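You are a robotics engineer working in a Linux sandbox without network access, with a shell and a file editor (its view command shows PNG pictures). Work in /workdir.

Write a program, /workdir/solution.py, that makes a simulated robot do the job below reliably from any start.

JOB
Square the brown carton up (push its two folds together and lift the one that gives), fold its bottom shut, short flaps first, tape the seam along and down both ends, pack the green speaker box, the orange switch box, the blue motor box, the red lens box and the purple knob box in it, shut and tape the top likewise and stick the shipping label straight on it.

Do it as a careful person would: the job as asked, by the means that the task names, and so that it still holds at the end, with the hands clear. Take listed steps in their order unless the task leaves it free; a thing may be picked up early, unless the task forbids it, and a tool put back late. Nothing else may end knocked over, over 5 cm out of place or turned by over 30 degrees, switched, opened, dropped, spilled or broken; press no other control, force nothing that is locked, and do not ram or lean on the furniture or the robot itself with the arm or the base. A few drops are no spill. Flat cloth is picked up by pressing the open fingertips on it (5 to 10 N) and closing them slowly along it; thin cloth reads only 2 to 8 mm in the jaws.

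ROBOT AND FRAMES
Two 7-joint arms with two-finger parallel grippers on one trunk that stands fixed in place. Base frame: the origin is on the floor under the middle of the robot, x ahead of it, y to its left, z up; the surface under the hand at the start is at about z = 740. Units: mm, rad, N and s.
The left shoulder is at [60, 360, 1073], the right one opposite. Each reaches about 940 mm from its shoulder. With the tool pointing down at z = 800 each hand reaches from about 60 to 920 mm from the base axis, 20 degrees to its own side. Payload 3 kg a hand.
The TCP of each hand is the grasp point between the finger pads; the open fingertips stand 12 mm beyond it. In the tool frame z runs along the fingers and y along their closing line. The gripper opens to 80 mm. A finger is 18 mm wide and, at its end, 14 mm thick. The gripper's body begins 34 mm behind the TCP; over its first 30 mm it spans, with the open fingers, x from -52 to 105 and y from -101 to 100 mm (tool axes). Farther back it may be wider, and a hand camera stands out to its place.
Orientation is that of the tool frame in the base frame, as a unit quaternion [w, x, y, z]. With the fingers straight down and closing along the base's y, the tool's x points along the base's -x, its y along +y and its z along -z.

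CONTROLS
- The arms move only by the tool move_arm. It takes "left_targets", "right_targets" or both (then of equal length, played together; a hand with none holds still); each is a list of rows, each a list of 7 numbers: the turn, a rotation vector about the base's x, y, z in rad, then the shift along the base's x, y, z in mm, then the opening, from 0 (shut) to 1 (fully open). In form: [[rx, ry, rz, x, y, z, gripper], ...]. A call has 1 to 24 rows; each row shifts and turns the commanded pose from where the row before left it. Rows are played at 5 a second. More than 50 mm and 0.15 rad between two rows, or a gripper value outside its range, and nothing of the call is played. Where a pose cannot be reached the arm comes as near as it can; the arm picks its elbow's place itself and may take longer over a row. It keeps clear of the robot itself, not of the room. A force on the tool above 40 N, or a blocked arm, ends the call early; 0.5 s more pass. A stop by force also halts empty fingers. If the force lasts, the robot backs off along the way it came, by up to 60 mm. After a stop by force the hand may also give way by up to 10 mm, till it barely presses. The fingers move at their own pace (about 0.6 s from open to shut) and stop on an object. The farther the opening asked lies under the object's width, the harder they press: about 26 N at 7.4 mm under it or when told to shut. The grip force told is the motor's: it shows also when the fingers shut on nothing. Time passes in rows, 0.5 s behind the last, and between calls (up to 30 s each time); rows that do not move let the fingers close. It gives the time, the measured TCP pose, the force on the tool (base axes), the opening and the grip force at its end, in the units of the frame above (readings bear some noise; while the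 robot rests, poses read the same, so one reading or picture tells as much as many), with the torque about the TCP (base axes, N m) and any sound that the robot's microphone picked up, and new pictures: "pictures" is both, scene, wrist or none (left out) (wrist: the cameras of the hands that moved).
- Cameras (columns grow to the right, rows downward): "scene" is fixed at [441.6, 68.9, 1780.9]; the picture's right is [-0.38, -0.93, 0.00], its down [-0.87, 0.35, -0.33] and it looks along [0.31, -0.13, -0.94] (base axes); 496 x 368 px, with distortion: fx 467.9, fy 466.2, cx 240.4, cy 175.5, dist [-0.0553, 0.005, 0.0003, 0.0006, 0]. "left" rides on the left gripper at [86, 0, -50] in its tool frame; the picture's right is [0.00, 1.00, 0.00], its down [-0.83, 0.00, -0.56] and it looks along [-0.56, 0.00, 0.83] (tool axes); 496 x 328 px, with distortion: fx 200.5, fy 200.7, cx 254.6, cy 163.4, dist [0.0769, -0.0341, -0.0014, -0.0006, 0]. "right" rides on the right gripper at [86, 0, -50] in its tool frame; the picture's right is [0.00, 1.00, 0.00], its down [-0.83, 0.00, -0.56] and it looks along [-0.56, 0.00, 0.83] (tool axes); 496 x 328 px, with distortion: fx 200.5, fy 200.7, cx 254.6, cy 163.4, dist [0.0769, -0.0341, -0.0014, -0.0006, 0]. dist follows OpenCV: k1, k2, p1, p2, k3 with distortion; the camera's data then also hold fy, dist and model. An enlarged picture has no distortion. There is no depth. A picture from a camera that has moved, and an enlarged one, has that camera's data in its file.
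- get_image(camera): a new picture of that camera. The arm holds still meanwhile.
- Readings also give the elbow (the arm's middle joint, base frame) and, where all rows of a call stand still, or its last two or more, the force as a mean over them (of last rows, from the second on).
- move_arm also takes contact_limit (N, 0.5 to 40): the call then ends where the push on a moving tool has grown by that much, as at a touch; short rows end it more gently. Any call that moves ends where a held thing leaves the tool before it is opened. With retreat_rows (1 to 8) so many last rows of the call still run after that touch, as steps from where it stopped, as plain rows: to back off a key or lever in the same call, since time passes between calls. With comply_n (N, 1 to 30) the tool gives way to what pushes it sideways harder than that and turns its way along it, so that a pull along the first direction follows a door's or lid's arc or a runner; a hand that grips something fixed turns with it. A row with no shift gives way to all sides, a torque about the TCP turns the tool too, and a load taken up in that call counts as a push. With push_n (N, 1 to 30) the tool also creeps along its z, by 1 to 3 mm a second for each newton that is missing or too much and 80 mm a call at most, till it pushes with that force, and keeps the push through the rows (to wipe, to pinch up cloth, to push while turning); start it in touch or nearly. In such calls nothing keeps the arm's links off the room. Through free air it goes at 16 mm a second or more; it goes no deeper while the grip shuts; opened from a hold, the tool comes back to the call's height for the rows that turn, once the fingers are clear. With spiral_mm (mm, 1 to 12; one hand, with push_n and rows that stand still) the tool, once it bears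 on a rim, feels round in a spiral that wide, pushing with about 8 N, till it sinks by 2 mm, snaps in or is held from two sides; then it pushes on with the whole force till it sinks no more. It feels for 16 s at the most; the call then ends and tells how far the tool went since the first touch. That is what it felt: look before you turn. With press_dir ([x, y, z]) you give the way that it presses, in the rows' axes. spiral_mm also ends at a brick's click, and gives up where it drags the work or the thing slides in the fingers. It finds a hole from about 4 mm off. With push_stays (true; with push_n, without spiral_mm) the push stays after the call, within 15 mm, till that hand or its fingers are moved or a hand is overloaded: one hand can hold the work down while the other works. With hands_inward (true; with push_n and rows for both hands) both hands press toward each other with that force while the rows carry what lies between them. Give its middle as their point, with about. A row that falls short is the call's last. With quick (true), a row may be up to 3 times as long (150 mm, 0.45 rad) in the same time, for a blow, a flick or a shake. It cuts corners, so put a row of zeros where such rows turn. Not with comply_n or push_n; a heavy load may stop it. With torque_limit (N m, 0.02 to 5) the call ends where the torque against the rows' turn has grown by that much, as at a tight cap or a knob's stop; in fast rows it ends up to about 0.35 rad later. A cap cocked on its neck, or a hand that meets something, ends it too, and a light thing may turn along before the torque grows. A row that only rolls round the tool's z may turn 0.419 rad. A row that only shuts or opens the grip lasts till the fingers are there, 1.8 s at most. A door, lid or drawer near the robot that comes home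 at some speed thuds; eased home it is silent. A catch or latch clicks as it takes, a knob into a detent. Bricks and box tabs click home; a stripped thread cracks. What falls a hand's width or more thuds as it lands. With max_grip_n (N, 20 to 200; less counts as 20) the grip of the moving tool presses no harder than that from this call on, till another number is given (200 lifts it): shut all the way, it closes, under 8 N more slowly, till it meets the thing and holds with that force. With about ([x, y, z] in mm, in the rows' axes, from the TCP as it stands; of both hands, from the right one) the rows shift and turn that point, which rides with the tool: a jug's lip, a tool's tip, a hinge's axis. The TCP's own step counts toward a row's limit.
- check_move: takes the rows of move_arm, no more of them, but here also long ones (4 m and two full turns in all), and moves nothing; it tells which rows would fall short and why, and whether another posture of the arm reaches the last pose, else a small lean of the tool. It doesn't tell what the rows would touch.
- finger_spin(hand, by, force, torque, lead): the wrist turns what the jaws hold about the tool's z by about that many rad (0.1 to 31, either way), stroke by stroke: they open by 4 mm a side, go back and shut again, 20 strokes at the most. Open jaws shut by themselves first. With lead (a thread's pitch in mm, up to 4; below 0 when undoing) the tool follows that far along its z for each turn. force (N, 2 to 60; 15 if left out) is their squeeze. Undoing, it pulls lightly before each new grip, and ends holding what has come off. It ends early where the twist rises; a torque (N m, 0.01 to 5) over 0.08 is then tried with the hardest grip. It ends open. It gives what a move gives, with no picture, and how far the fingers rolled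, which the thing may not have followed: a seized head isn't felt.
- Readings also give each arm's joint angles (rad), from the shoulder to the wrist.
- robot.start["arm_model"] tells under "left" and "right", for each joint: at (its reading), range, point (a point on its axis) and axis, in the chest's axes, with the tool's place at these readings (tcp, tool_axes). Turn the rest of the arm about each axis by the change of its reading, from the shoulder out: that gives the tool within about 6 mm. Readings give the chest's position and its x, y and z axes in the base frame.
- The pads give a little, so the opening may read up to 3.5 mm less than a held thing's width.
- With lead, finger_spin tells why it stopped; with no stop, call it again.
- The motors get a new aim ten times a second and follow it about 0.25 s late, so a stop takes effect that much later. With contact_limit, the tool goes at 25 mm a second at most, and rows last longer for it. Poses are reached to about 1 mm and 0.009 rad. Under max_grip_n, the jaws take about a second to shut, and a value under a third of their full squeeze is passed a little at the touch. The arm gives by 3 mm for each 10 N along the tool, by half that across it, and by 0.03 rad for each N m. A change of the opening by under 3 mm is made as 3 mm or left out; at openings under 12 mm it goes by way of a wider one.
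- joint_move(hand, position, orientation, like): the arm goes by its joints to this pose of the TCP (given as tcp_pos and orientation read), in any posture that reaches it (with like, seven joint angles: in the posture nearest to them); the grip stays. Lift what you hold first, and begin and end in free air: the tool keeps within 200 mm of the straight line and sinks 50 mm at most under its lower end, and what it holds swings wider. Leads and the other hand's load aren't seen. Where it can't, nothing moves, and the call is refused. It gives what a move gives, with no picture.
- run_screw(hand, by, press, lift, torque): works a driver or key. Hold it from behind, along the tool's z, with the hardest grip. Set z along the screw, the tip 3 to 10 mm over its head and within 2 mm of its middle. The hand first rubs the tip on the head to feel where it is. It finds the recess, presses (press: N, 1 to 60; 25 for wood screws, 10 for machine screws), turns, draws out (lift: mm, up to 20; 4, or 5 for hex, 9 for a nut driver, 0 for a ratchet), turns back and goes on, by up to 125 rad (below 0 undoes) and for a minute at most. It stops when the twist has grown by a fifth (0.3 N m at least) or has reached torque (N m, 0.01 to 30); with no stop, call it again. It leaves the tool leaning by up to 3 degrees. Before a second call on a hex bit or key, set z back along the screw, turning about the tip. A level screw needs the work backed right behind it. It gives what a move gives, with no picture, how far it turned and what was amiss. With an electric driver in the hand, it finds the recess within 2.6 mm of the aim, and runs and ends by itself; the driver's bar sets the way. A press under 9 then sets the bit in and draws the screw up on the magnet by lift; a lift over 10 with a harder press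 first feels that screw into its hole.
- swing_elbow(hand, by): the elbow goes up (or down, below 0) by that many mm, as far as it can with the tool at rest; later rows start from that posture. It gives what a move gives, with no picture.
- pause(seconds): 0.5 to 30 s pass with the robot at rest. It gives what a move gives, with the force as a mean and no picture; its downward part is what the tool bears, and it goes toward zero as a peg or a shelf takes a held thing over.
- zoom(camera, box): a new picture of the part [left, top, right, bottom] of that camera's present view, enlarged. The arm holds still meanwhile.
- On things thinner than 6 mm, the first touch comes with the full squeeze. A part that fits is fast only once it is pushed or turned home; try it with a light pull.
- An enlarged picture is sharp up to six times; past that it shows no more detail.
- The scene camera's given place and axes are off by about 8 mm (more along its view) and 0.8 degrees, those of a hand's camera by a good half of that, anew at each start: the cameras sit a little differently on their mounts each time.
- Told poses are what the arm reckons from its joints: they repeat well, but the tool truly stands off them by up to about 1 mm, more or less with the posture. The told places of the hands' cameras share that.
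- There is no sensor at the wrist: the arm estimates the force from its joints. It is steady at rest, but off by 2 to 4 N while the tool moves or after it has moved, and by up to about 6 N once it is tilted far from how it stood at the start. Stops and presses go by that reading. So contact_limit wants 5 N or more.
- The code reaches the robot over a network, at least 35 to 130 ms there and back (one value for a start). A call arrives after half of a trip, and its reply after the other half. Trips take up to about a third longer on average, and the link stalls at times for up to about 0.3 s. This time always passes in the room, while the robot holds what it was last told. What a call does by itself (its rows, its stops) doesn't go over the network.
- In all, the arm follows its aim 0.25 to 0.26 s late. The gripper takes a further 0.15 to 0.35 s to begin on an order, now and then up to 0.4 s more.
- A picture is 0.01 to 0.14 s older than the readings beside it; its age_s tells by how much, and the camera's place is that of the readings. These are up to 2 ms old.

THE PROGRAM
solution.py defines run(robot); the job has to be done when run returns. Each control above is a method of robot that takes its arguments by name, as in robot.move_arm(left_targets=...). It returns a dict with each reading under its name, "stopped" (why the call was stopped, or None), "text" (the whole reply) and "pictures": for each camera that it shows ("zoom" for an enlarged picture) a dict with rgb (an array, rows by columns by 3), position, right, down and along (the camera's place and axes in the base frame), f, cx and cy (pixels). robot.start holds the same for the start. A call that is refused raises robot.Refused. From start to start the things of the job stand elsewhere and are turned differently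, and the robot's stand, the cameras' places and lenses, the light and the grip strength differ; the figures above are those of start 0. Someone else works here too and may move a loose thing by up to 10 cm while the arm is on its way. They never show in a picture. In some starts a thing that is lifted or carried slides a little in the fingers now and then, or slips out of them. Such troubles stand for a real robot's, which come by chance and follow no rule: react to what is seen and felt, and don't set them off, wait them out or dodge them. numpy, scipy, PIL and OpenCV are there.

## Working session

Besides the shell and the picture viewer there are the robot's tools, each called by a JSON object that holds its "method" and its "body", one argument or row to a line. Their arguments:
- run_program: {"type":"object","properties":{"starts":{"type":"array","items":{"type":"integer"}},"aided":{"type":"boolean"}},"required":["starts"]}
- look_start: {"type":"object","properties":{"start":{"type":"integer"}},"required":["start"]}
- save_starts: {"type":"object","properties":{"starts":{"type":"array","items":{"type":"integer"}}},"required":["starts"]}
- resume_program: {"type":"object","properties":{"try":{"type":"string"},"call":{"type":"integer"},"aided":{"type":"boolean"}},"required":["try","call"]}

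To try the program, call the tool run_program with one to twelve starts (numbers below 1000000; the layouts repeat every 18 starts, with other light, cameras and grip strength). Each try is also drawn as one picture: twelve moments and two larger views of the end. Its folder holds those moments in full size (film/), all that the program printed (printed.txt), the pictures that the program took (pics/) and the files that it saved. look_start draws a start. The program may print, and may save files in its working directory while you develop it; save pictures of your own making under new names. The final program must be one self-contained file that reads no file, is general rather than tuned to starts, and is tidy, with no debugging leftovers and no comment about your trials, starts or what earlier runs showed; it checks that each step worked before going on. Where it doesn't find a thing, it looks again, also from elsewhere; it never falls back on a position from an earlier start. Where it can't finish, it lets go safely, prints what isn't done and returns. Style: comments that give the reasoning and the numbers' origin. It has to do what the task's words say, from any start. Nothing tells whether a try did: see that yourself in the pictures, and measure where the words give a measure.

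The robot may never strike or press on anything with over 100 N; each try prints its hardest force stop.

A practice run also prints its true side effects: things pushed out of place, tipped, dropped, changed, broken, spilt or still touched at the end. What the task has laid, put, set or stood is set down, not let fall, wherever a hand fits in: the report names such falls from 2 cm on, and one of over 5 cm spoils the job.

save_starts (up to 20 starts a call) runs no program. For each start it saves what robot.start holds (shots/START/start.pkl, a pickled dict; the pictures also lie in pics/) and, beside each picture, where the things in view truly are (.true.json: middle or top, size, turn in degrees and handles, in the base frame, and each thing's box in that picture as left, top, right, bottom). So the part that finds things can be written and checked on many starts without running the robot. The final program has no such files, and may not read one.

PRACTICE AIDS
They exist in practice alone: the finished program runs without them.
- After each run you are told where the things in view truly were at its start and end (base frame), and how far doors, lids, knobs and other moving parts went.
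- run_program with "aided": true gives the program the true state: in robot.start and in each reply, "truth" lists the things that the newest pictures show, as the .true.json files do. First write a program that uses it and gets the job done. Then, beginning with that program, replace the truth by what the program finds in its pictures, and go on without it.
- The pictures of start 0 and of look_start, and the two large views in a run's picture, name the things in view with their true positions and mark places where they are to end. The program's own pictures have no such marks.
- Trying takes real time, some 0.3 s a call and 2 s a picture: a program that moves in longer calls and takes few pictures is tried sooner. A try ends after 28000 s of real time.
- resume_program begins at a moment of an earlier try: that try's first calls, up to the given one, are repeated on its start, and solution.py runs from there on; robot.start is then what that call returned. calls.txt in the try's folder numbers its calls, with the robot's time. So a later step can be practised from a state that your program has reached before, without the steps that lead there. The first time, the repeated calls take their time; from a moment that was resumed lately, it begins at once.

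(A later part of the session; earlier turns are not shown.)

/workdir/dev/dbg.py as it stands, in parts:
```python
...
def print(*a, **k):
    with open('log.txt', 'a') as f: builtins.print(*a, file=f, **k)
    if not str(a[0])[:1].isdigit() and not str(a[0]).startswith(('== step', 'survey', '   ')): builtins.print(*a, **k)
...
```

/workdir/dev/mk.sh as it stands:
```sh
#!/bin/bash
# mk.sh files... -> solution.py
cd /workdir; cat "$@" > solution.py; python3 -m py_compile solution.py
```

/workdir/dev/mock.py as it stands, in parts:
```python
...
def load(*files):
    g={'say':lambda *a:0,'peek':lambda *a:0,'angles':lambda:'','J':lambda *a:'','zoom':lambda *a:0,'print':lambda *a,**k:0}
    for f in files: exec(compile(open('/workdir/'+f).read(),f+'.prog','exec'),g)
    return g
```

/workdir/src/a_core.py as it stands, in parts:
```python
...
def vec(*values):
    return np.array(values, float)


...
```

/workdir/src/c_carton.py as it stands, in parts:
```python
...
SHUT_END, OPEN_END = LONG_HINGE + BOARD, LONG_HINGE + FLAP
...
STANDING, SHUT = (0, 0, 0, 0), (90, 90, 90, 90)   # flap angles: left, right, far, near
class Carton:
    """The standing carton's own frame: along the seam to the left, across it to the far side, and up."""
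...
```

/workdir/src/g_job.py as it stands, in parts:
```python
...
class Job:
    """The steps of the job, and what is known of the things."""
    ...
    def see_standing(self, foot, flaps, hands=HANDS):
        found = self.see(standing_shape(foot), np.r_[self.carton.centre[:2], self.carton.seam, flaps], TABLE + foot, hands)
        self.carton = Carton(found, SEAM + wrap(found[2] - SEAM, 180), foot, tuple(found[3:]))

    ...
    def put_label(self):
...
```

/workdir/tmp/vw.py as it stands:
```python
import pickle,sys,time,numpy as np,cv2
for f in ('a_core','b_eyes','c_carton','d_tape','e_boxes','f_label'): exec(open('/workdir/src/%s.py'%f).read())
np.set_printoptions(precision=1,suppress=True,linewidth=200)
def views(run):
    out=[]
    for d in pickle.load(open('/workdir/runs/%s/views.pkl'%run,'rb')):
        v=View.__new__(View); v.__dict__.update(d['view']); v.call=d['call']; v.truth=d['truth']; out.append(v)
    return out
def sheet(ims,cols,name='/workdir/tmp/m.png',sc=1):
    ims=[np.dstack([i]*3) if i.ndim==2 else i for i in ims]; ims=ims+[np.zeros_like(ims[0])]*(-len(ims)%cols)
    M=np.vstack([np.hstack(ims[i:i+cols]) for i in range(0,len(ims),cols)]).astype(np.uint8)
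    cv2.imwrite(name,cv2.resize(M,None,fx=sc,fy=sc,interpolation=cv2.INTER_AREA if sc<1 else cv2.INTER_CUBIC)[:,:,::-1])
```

View /workdir/tmp/m.png

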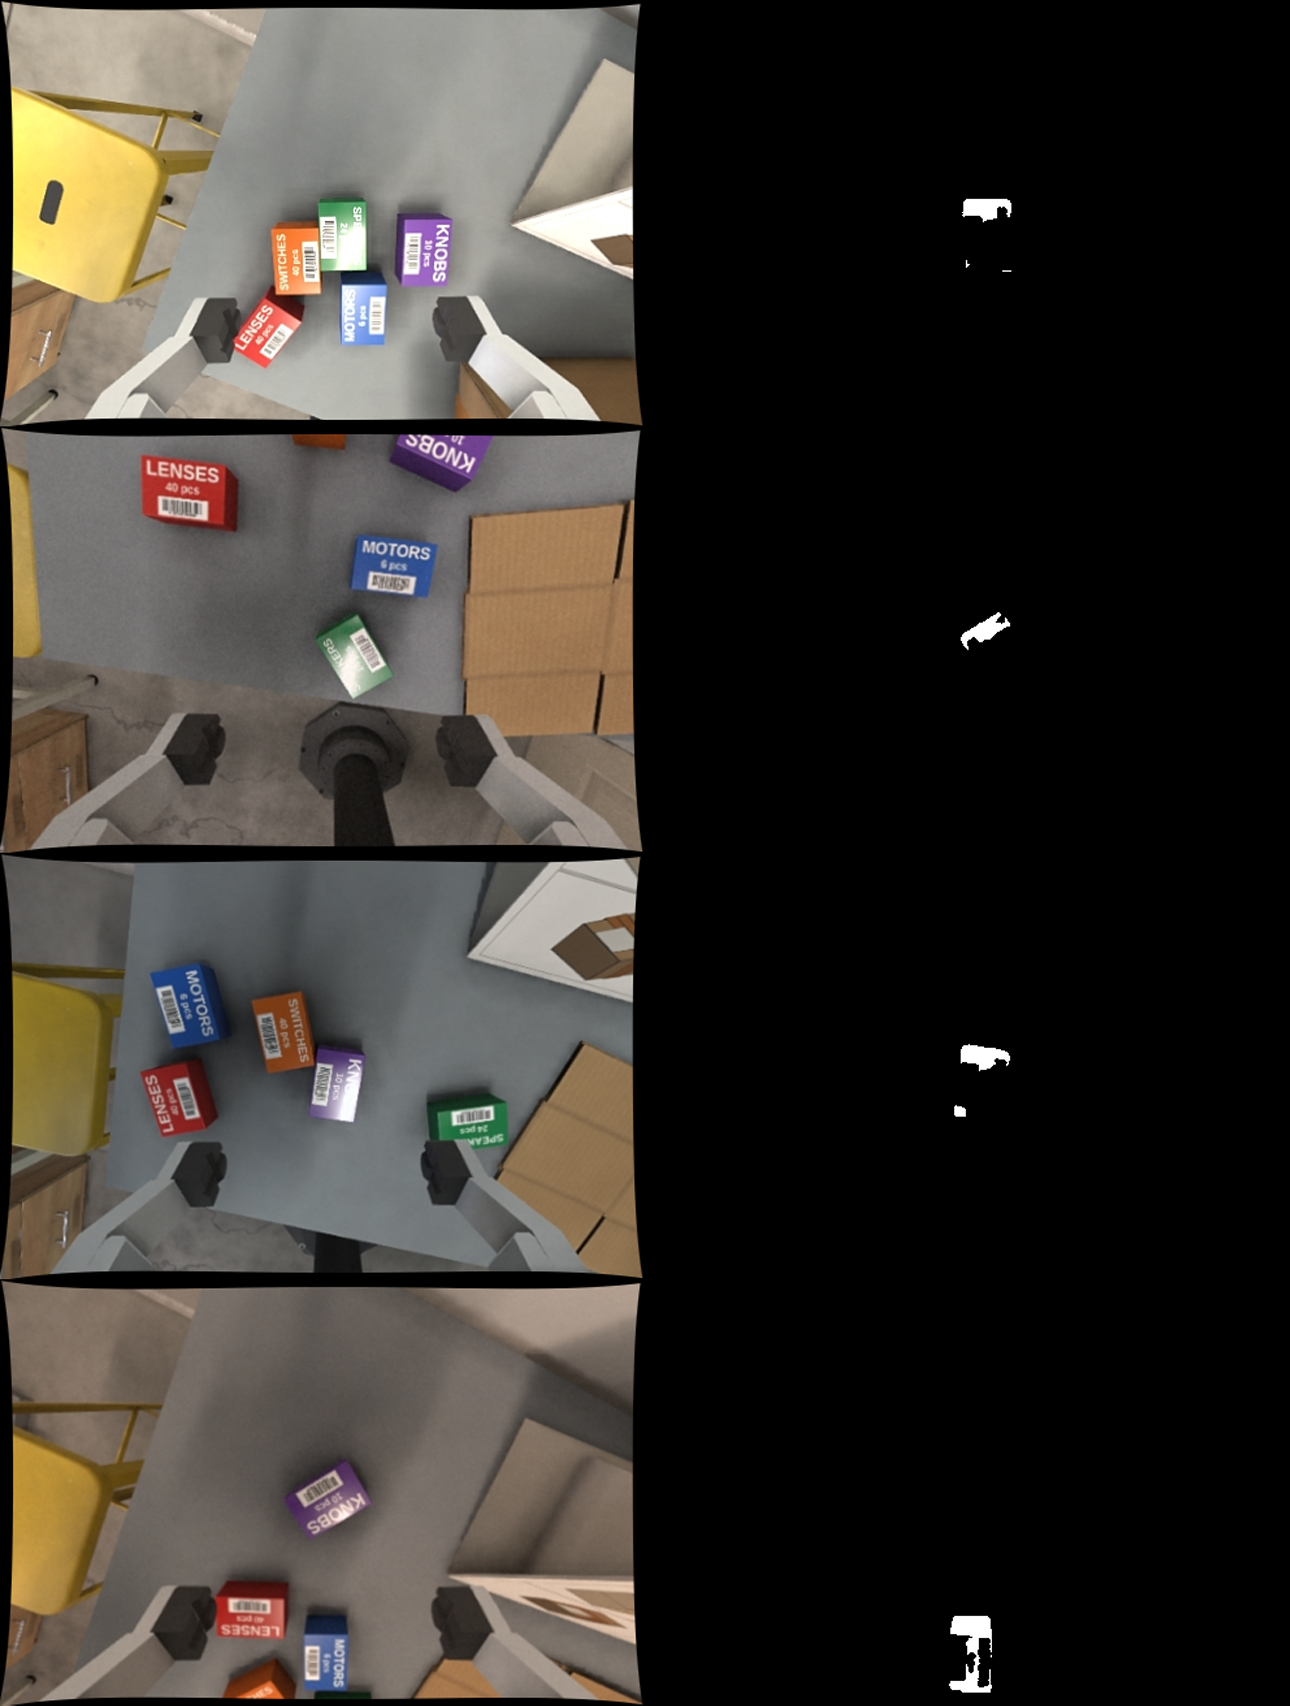

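```bash
cd /workdir; cat dev/x.sh; cat dev/x.py; python3 -c "
import pickle
s=pickle.load(open('runs/059_start12/states.pkl','rb')); print(s.keys()); print(s[max(s)])"; tail -5 runs/059_start12/log.txt | cut -c1-250; cat runs/060_start12/log.txt | cut -c1-200
```

```text
#!/bin/bash
cd /workdir; dev/mk.sh src/a_core.py src/b_eyes.py src/c_carton.py src/d_tape.py src/e_boxes.py src/f_label.py src/g_job.py dev/dbg.py ${1:-dev/x.py}


def label_axes(ahead, pitch):
    return tool(ahead * cosd(pitch) - EZ * sind(pitch), np.cross(ahead, EZ))


def lab():
    return [(n, t['centre'], t['yaw'], t['tilt'], t['size']) for n, t in TRUTH.items() if 'label' in n and 'feeder' not in n]


def run(robot):
    arms = Arms(robot); eyes = Eyes(arms)
    label = vec(870, -245, 0); ahead = heading(label[2])
    arms.home(*HANDS)
    arms.move(left=[looking(level(label, 815) - ahead * 60, -80, 65, 260)], right=[looking(level(label, 815), 0, 30, 300)])
    v = eyes.view('right'); print(find_label(v), lab())
    def pose(back, up, grip, pitch=36):
        return placed(level(label, LABEL_LEVEL + up) - ahead * (57 - 17 + back), label_axes(ahead, pitch), vec(0, 0, 12), grip)
    arms.one('right', pose(50, 100, 0.45), pose(40, 5, 0.45)); arms.one('right', pose(0, 0, 0.45), step=8)
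    say(arms, 'at', J(arms, 'right')); zoom(arms, level(label, 815) - ahead * 40, 160, 'left'); print(lab())
    arms.set_grip('right', 0); say(arms, 'pinched', arms.width('right')); zoom(arms, level(label, 815) - ahead * 40, 160, 'left'); print(lab())
    for back, up in ((10, 3), (30, 8), (60, 15), (110, 30), (130, 100)):
        arms.one('right', pose(back, up, 0), step=8); say(arms, 'pull', arms.width('right'))
        zoom(arms, level(label, 815 + up) - ahead * back, 200, 'left'); print(lab())
    peek(arms, 'right')
    arms.one('right', pose(130, 100, 0, 50)); zoom(arms, level(label, 880) - ahead * 130, 200, 'left'); print(lab())
dict_keys([2, 3, 4, 5, 6, 7, 8, 9, 10, 11, 12, 13, 14, 15, 16, 17])
{'boxes': {'green': array([653.5381449 , 314.52554426,  63.46220095]), 'orange': array([641.3693579 , 422.27753784,  78.44862742]), 'blue': array([755.29892851, 418.48317984,  25.80724722]), 'red': array([814.09484952, 346.48995687,  25.13848084]), 'purple': array([540.65628305, 322.93881178, -92.45751569])}, 'spot': array([634.74604963,  -5.        ,   0.        ]), 'label': array([ 8.69746050e+02, -2.45091264e+02, -1.77923822e-01]), 'gun': array([ 587.84441514, -433.24801608,   11.9621078 ]), 'flat': array([667.81382761,  56.36797875, -90.11925247]), 'lying': array([ 6.60844283e+02, -6.68858678e+00, -1.97095685e-01, -1.09795146e+00]), 'carton': (array([635.32971091,  -4.89549786,   0.        ]), np.float64(115.5838905426022), 54.0, (90, 90, 90, 90)), 'errors': {'left': array([ 1.90700560e+00,  2.39297892e+00,  6.78307600e+00, -9.93499675e-04,
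        3.96824217e-03,  1.73609592e-04]), 'right': array([-4.13517929e-01, -1.15548710e+00, -3.98313276e+00, -3.96757829e-03,
        1.04586512e-03, -2.77757871e-03])}, 'calls': 509, 'aim': {'left': (array([597.81413746,  73.46207496, 858.32227608]), array([[ 2.77576368e-01, -9.01953977e-01,  3.30802634e-01],
       [-5.79764841e-01, -4.31832170e-01, -6.90936832e-01],
       [ 7.66044443e-01,  2.77555756e-17, -6.42787610e-01]])), 'right': (array([ 568.33582915, -147.41717741, 1104.66378346]), array([[-0.42168912, -0.90630779,  0.02800856],
       [-0.90431524,  0.42261826,  0.06006455],
       [-0.0662739 ,  0.        , -0.99780147]]))}, 'grip': {'left': 0.75, 'right': 1.0}}tail: cannot open 'runs/059_start12/log.txt' for reading: No such file or directory
cat: runs/060_start12/log.txt: No such file or directory
```

```bash
cd /workdir; cat > dev/x.py <<'E'


def run(robot):
    job = Job(robot)
    old = pickle.load(open('/workdir/runs/059_start12/states.pkl', 'rb'))[17]
    job.eyes.errors = old['errors']; job.label = old['label']; job.spot = old['spot']
    job.carton = Carton(vec(636, -5, 0), 115.5, 54.0)
    try:
        job.see_standing(SHUT_END, SHUT)
        job.put_label()
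    except Exception as e:
        import traceback; print('TROUBLE', CALLS[0], repr(e)[:160], [(f.name, f.lineno) for f in traceback.extract_tb(e.__traceback__)][1:4])
    pickle.dump(SHOTS, open('views.pkl', 'wb'))
E
dev/x.sh; tail -3 runs/059_start12/calls.txt | cut -c1-200
```

```text
564 1048.6 s move_arm
565 1048.6 s get_image
566 1048.7 s get_image
```

{"method": "resume_program", "body": {
  "try": "059_start12",
  "call": 566,
  "aided": true
}}

```text
start 12: the program ran to its end; ended at 1112 s after 38 calls; force stops 7, the hardest at 52 N; side effects: wj label is still touched; picture: runs/062_start12/film.png
truly, at the start (base frame, mm): brown carton middle [700.0, 65.0, 742.0], turned -90.0 degrees; green speaker box middle [649.0, 310.0, 757.0], turned -117.0 degrees; brown carton inside top [655.0, 65.0, 818.0], turned -90.0 degrees; orange switch box middle [640.0, 418.0, 757.0], turned 77.0 degrees; blue motor box middle [837.0, 366.0, 757.0], turned 125.0 degrees; red lens box middle [758.0, 228.0, 757.0], turned -175.0 degrees; purple knob box middle [539.0, 319.0, 757.0], turned 87.0 degrees; shipping label middle [870.0, -245.0, 815.0], turned -90.0 degrees; brown carton back bottom flap middle [611.0, -85.0, 751.0], turned to 0.0 degrees (shut 90.0, open 0.0); brown carton back wall middle [700.0, -85.0, 751.0], turned to 178.0 degrees (shut 90.0, open 0.0); brown carton back top flap middle [789.0, -85.0, 751.0], turned to 0.0 degrees (shut 90.0, open 0.0); brown carton front bottom flap middle [611.0, 65.0, 742.0], turned to 0.0 degrees (shut 90.0, open 0.0); brown carton left bottom flap middle [615.0, 100.0, 748.0], turned to 0.0 degrees (shut 90.0, open 0.0); brown carton left wall middle [700.0, 100.0, 748.0], turned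 to 2.0 degrees (shut 90.0, open 0.0); brown carton front top flap middle [789.0, 65.0, 742.0], turned to 0.0 degrees (shut 90.0, open 0.0); brown carton left top flap middle [785.0, 100.0, 748.0], turned to 0.0 degrees (shut 90.0, open 0.0)
truly, at the end (base frame, mm): brown carton middle [338.0, -52.0, 155.0], turned 94.0 degrees; green speaker box middle [609.0, 69.0, 757.0], turned -153.0 degrees; blue motor box middle [649.0, 5.0, 757.0], turned 25.0 degrees; red lens box middle [621.0, 59.0, 791.0], turned -155.0 degrees; purple knob box middle [671.0, -52.0, 791.0], turned 25.0 degrees; shipping label middle [232.0, 332.0, 829.0], turned 91.0 degrees
truly, parts that move: brown carton back bottom flap turns from 90 (shut) to 0 (open) degrees: 0 at the start, -4.2 to 87.3 on the way, 57.7 at the end; brown carton back wall turns from 90 (shut) to 0 (open) degrees: 178 at the start, 45 to 178 on the way, 90.2 at the end; brown carton back top flap turns from 90 (shut) to 0 (open) degrees: 0 at the start, -8.6 to 3 on the way, 1.4 at the end; brown carton front bottom flap turns from 90 (shut) to 0 (open) degrees: 0 at the start, -4.6 to 88.6 on the way, 58.4 at the end; brown carton left bottom flap turns from 90 (shut) to 0 (open) degrees: 0 at the start, 0 to 118 on the way, 87.7 at the end; brown carton left wall turns from 90 (shut) to 0 (open) degrees: 2 at the start, 2 to 135 on the way, 89.8 at the end; brown carton front top flap turns from 90 (shut) to 0 (open) degrees: 0 at the start, 0 to 18.7 on the way, 6.3 at the end; brown carton left top flap turns from 90 (shut) to 0 (open) degrees: 0 at the start, 0 to 0 on the way, -0 at the end
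TROUBLE 38 Trouble('a move was cut short (out of reach)') [('put_label', 1118), ('stick_label', 969), ('one', 150)]
```

View /workdir/runs/062_start12/film.png

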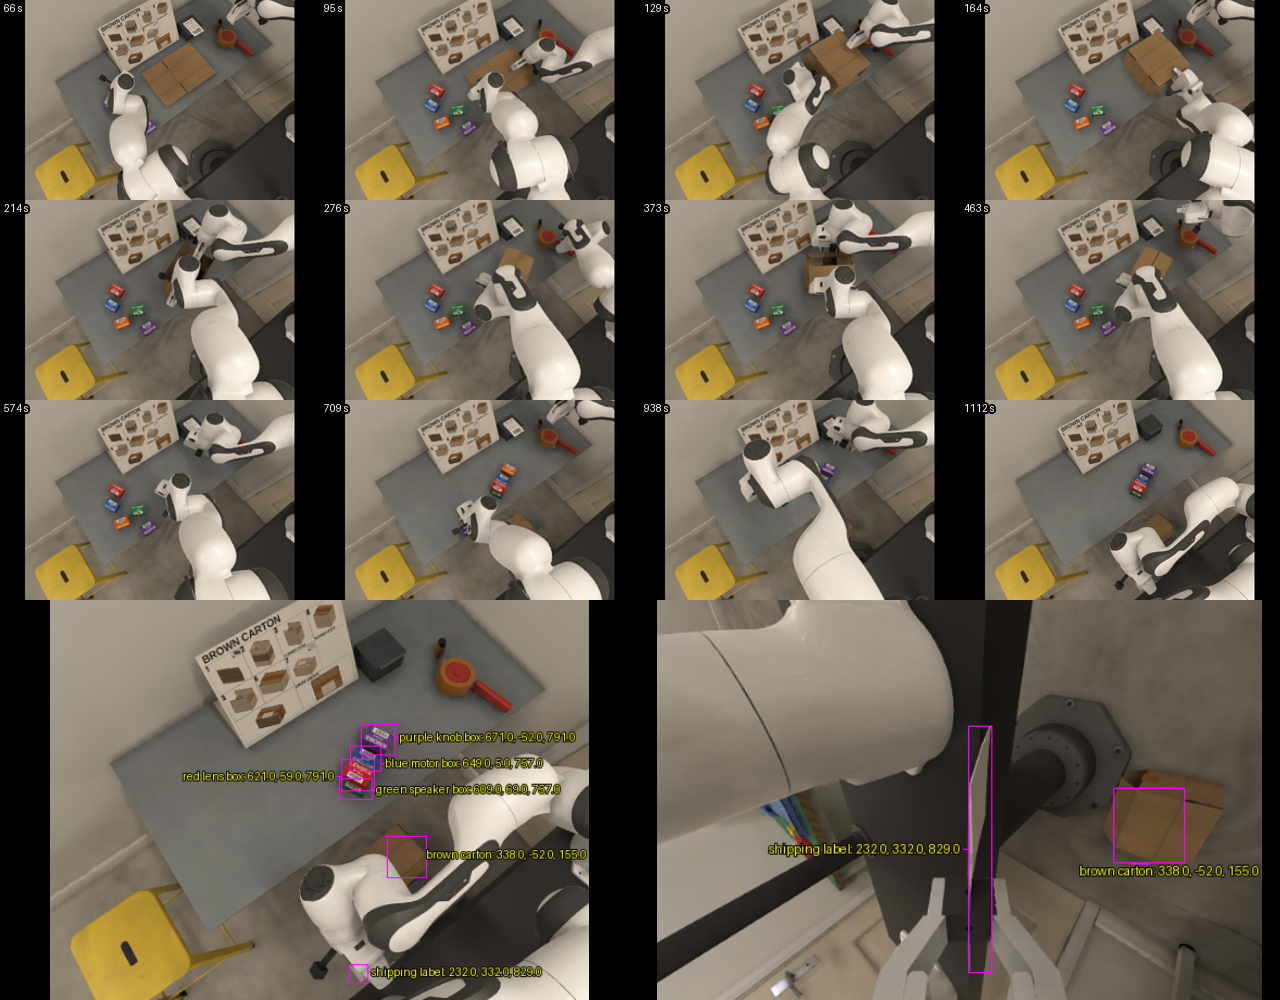

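```bash
cd /workdir; cat runs/062_start12/log.txt | cut -c1-220; ls runs/062_start12; head -5 runs/062_start12/calls.txt; grep -n -i "stop" runs/062_start12/calls.txt | head -20
```

```text
7 see L [-0.8 -0.3  1.7] R [2.8 0.9 0.2]  [219.  368.  180.7  90.   90.  -75.6  90. ] 0.65  | None [338. -52.] yaw 94.0
11 label L [ 0.  -0.7  2.5] R [ 0.1  3.  -0.9]  [ 869.3 -245.    -0.2] 0.9615435028076171 [ 870. -245.  815.  -90.    0.]
21 label pinched L [-0.5 -1.1  2. ] R [ 0.1  1.1 -2.6]  0.4 [ 874. -245.  826.  -90.    0.]
24 label lifted L [ 0.1 -1.5  1.5] R [ 0.5  0.7 -1. ]  0.4 [ 799. -245.  977.  -90.   48.]
29 label over L [-0.7  0.2  2.3] R [ 1.3 -1.   2.4]  [200. 332. 904.  90.  48.]
31 label down L [-0.4 -0.2  2.4] R [2.1 0.4 1.9]  [208. 332. 881.  91.  50.]
33 label down L [-0.5 -0.3  2.5] R [1.7 0.3 0.8]  [220. 332. 865.  91.  53.]
35 label down L [-0.3 -0.1  2.3] R [ 1.5 -0.5  3. ]  [228. 332. 847.  91.  56.]
37 label down L [-0.1 -0.4  2.3] R [0.1 1.1 1.7]  [232. 332. 829.  91.  60.]
   ! 38  ["row 3 (row 3: the arm would meet the robot's body; short by 9.0 mm and 0.087 rad)"]
      left [ 204.7  449.7 1023.1] F [0.1 0.4 2.7] T [ 0.1  0.2 -0.1] q -1.6 -1.4 0.51 3.02 0.7 1.89 -2.78
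      right [260.5 331.6 873.7] F [ 3.  -0.2  2.1] T [-0.1 -0.   0. ] q 0.57 1.31 1.08 1.08 -0.38 1.4 -3.38
TROUBLE 38 Trouble('a move was cut short (out of reach)') [('put_label', 1118), ('stick_label', 969), ('one', 150)]
calls.txt
film
film.png
log.txt
pics
printed.txt
solution.py
views.pkl
1 1.4 s joint_move
2 3.5 s joint_move
3 4.3 s move_arm
4 4.3 s get_image
5 4.4 s get_image
```

```bash
cd /workdir; grep -v "^   " runs/061_start3/log.txt | cut -c1-200 | sed -n '1,200p' | grep -v "^[0-9]* \(green\|orange\|blue\|red\|purple\)" | cut -c1-190 | head -90
```

```text
== step 0 from call 0 t 0.0
survey label [ 887.  -345.4    2.2] [887.0, -343.0, 815.0] gun [ 620.9 -508.4   -1.9] [ 620. -506.   -2.] flat [661.7 -36.3 -91.8] {'green': array([652. , 142.9, -73.1]), 'orange': array([77
== step 1 from call 17 t 11.9
== step 2 from call 72 t 104.7
80 see L [-0.3 -1.9 -1.3] R [ 0.7 -2.1  0. ]  [661.6 -36.3 -91.7] 0.86 Bbf=0 Btf=0 fbf=0 ftf=0 lbf=0 ltf=0 lw=2 rbf=0 | [ 658.  -110.   746.5] [660. -35.] yaw -92.0
86 pressed L [-2.8  2.9 12.6] R [-6.5  0.2 20.2] 
87 slid L [-2.1 -7.   8.5] R [ -1.6 -13.1  19.1] 
95 see L [ 0.  -2.4 -2.3] R [ 2.4 -0.6  0.5]  [665.3  52.5 -89.7] 0.86 Bbf=0 Btf=0 fbf=0 ftf=0 lbf=0 ltf=0 lw=2 rbf=0 rtf=0 | [664.5 -21.  746.5] [664.  54.] yaw -90.0
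103 sq24 L [-0.6 13.3  0.7] R [  1.2 -13.2   3.2]  Bbf=0 Btf=0 fbf=0 ftf=0 lbf=0 ltf=0 lw=24 rbf=0 rtf=0 | [665.5 -16.5 774.5] [665.  52.] yaw -89.0
107 sq48 L [-0.9  6.1 -2.1] R [ 0.6 -3.7  1.1]  Bbf=0 Btf=0 fbf=0 ftf=0 lbf=0 ltf=0 lw=48 rbf=0 rtf=0 | [665.5   0.5 800. ] [665.  50.] yaw -90.0
109 sq84 L [-1.9 -0.5 -1.5] R [ 2.5 -1.6  2. ]  Bbf=0 Btf=0 fbf=0 ftf=0 lbf=0 ltf=0 lw=87 rbf=0 rtf=0 | [665.5 -96.  825.5] [666. -88.] yaw -90.0
111 sq95 L [ 1.2 -0.5 -4.1] R [1.3 0.3 9.6]  Bbf=0 Btf=0 fbf=0 ftf=0 lbf=0 ltf=0 lw=104 rbf=0 rtf=0 | [665.5 -83.  836.5] [666. -89.] yaw -90.0
114 sq135 L [-1.  -2.1 -2. ] R [1.  2.6 7.4]  Bbf=0 Btf=0 fbf=0 ftf=0 lbf=0 ltf=0 lw=104 rbf=0 rtf=0 | [665.5 -35.  796.5] [666. -88.] yaw -90.0
== step 3 from call 117 t 188.3
124 see L [-0.7 -2.3 -1.9] R [ 1.8  1.5 -0.4]  [665.1 -89.7   0.2   0.3] 0.81 Bbf=0 Btf=0 fbf=0 ftf=0 lbf=0 ltf=0 lw=90 rbf=0 rtf=0 | [666.  -87.5 818.5] [666. -88.] yaw -90.0
128 pinched L [ 0.3 -2.2 -0.6] R [ 0.5 -0.3 -1. ]  3.2
130 stood L [ 0.  -0.1  1.3] R [ 0.9  0.1 -0.4]  3.2
139 see L [-0.2  1.9  0.6] R [ 0.9 -1.9 -1.5]  [652.1  -2.6 115.4  -2.5   2.2   1.3  -0.3] 0.81 Bbf=0 Btf=0 fbf=0 ftf=0 lbf=0 ltf=0 lw=86 rbf=0 rtf=0 | [649.    2.5 866. ] [578. -26.] yaw -6
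== step 4 from call 139 t 227.8
143 shorts L [ 0.4 -5.1 -0.9] R [-0.5  4.1  2.5]  Bbf=0 Btf=0 fbf=0 ftf=0 lbf=147 ltf=0 lw=86 rbf=149 rtf=0 | [651.5  -2.  866. ] [580. -30.] yaw -65.0
150 longs L [2.3 1.9 2.2] R [-2.5 -1.7  7.7]  Bbf=89 Btf=0 fbf=90 ftf=1 lbf=93 ltf=0 lw=87 rbf=93 rtf=0 | [653.5  -2.  866. ] [582. -30.] yaw -66.0
158 see L [-1.1 -1.2 -0.4] R [-0.8  1.4 -1.8]  [655.   -4.8 113.7  81.2  80.5  51.7  53.1] 0.92 Bbf=52 Btf=0 fbf=53 ftf=1 lbf=89 ltf=0 lw=87 rbf=90 rtf=0 | [653.5  -2.  866. ] [582. -30.] ya
== step 5 from call 158 t 282.9
163 held L [-1.7 -0.5  9.1] R [-0.7  1.5  0.9]  Bbf=88 Btf=0 fbf=88 ftf=1 lbf=89 ltf=0 lw=87 rbf=90 rtf=0 | [653.5  -2.  866. ] [582. -30.] yaw -66.0
170 gun L [-0.4 -0.6  7.8] R [2.1 1.5 1.1]  [ 622.1 -506.1   -1.5] 1.0 [ 620. -506.   -2.]
173 gun gripped L [-0.4 -0.6  7.8] R [ 0.3 -0.7  0.1]  22.7
185 wall 48 -8.0 L [-0.7 -0.3  7.9] R [ 3.  -4.3 -3.3] heard: rip
194 wall 30 -8.0 L [-0.9  0.1  7.8] R [ 4.2 -4.5 -3.1] heard: rip
203 wall 10 -8.0 L [-1.3  0.8  8.2] R [ 5.3 -5.1 -2.9] heard: rip
210 top -5.0 L [ 0.1 -1.2  5.1] R [1.8 1.5 1.1] heard: rip
211 -84 L [ 0.9 -2.   4.4] R [ 2.9 -1.9  4. ] heard: rip
212 -64 L [ 0.1 -1.3  4.9] R [ 2.8 -1.8  3. ] heard: rip
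213 -44 L [ 0.5 -1.6  4.5] R [ 0.8 -0.2  4.1] heard: rip
214 -24 L [-0.3 -1.1  4.7] R [ 2.2 -0.9  2.4] heard: rip
215 -4 L [-0.2 -1.6  4.6] R [1.8 0.3 3.2] heard: rip
216 16 L [-0.3 -1.3  4.6] R [2.5 1.  4.2] heard: rip
218 lifted L [-1.3 -1.   5.6] R [ 2.5  0.8 -3.4] heard: snap piv 0.2 h [-45.7   0.5   0.5]
233 see L [-0.6 -0.9 -3.1] R [1.  0.1 1.7]  [655.6  -5.4 113.6  80.7  82.3  88.8  87. ] 0.89 Bbf=90 Btf=0 fbf=90 ftf=1 lbf=90 ltf=0 lw=87 rbf=90 rtf=0 | [652.5  -2.  866. ] [581. -30.] yaw -
== step 6 from call 233 t 399.7
255 see L [-0.8 -0.4 -0.2] R [-0.4  0.9  1. ]  [651.6  -9.2 -62.4  99.9 195.5  94.1  89.1] 0.88 Bbf=90 Btf=0 fbf=90 ftf=0 lbf=90 ltf=0 lw=87 rbf=90 rtf=0 | [649.5  -6.  866. ] [719.  27.] ya
== step 7 from call 255 t 444.8
260 held L [-0.1 -1.9  7.3] R [ 1.3 -0.7  1.2]  Bbf=90 Btf=0 fbf=90 ftf=0 lbf=90 ltf=0 lw=87 rbf=90 rtf=0 | [650.  -6. 866.] [719.  27.] yaw 118.0
267 gun L [ 0.  -1.7  7.3] R [1.9 1.6 0.8]  [ 620.6 -509.7    3.1] 1.0 [ 619. -510.    2.]
270 gun gripped L [ 0.1 -1.8  7.4] R [0.7 1.1 1.6]  22.0
282 wall 48 -8.0 L [ 0.2 -1.5  7.5] R [ 2.5 -1.5 -3.2] 
291 wall 30 -8.0 L [ 0.4 -1.5  7.4] R [ 2.2 -2.8 -2.4] 
300 wall 10 -8.0 L [ 0.4 -1.8  7.2] R [ 2.9 -2.2 -4.2] 
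307 top -5.0 L [ 0.7 -1.8  7. ] R [1.6 0.3 2.3] heard: rip
308 -84 L [ 0.6 -2.1  7.2] R [ 3.4 -1.3  4.3] heard: rip
309 -64 L [ 1.4 -2.3  6.6] R [3.3 0.  3.8] heard: rip
310 -44 L [ 0.6 -2.2  7.2] R [ 2.6 -3.4  5.2] heard: rip
311 -24 L [ 0.3 -1.9  7.4] R [ 2.6 -1.3  3.5] heard: rip
312 -4 L [ 0.8 -2.2  6.7] R [ 2.8 -1.9  2.8] heard: rip
313 16 L [ 0.8 -2.2  6.8] R [ 4.2 -2.   3.3] heard: rip
315 lifted L [ 0.1 -1.9  7.2] R [-0.3  3.  -2.6] heard: snap piv 0.4 h [-46.1  -0.1   0.6]
330 see L [-1.3  0.6 -2.1] R [ 0.3 -0.3 -0.3]  [652.7  -7.9 117.5  66.6  80.8  84.9  87.8] 0.85 Bbf=90 Btf=0 fbf=90 ftf=0 lbf=89 ltf=0 lw=87 rbf=90 rtf=0 | [650.  -6. 866.] [719.  27.] yaw 1
== step 8 from call 330 t 562.0
339 tipped L [-1.3  7.1 -1.8] R [-0.4 -8.6 -0.5] 
== step 9 from call 341 t 583.9
348 see L [ 0.8  0.8 -2.1] R [ 0.3 -2.2  0.5]  [681.5  -7.1   0.    2.9] 0.96 Bbf=90 Btf=0 fbf=90 ftf=0 lbf=89 ltf=0 lw=87 rbf=89 rtf=0 | [682.   -6.5 818.5] [682. -10.] yaw 90.0
352 pinched L [-0.  -1.7 -1.6] R [ 2.8 -0.4 -0.8]  3.2
354 stood L [-1.1  0.6  0. ] R [ 1.4 -2.   1.2]  3.2
363 see L [-1.3  0.7 -1.9] R [ 2.  -1.4 -0.3]  [653.7  -6.1 115.1   2.    4.7   1.6   0.9] 0.91 Bbf=90 Btf=0 fbf=90 ftf=1 lbf=89 ltf=0 lw=87 rbf=89 rtf=0 | [650.5  -3.5 792. ] [582. -39.] ya
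== step 10 from call 363 t 623.0
377 see L [ 0.  -1.8 -1.4] R [ 3.2 -0.2 -1.2]  [654.6  -4.5 115.9 -66.  -63.8 -55.3 -53.1] 0.95 Bbf=90 Btf=-52 fbf=90 ftf=-52 lbf=89 ltf=-62 lw=87 rbf=89 rtf=-64 | [653.5  -3.  792. ] [585. 
== step 11 from call 377 t 662.4
TROUBLE 406 Trouble('the green box could not be taken') [('pack', 1104), ('take_box', 1027)]
```

```bash
cd /workdir; cat > tmp/q2.py <<'E'
exec(open('/workdir/tmp/vw.py').read())
ims=[]
for run in ('061_start3','061_start17'):
    vs=views(run); print([v.call for v in vs])
    g=[i for i,v in enumerate(vs) if v.hand=='right' and i and vs[i-1].hand=='right']
    for i in g[:2]: ims+=[vs[i+1].rgb,vs[i+2].rgb]
sheet(ims,2,sc=1.2)
E
python3 tmp/q2.py
```

```text
[4, 5, 7, 8, 10, 11, 13, 14, 16, 17, 24, 35, 46, 57, 64, 79, 80, 94, 95, 123, 124, 138, 139, 157, 158, 170, 232, 233, 254, 255, 267, 329, 330, 347, 348, 362, 363, 376, 377, 382, 389, 394, 399, 404]
[4, 5, 7, 8, 10, 11, 13, 14, 16, 17, 24, 29, 34, 45, 52, 63, 74, 79, 90, 104, 105, 119, 120, 148, 149, 163, 164, 182, 183, 195, 253, 254, 275, 276, 288, 347, 348, 365, 366, 380, 381, 394, 395, 400, 416, 423]
```

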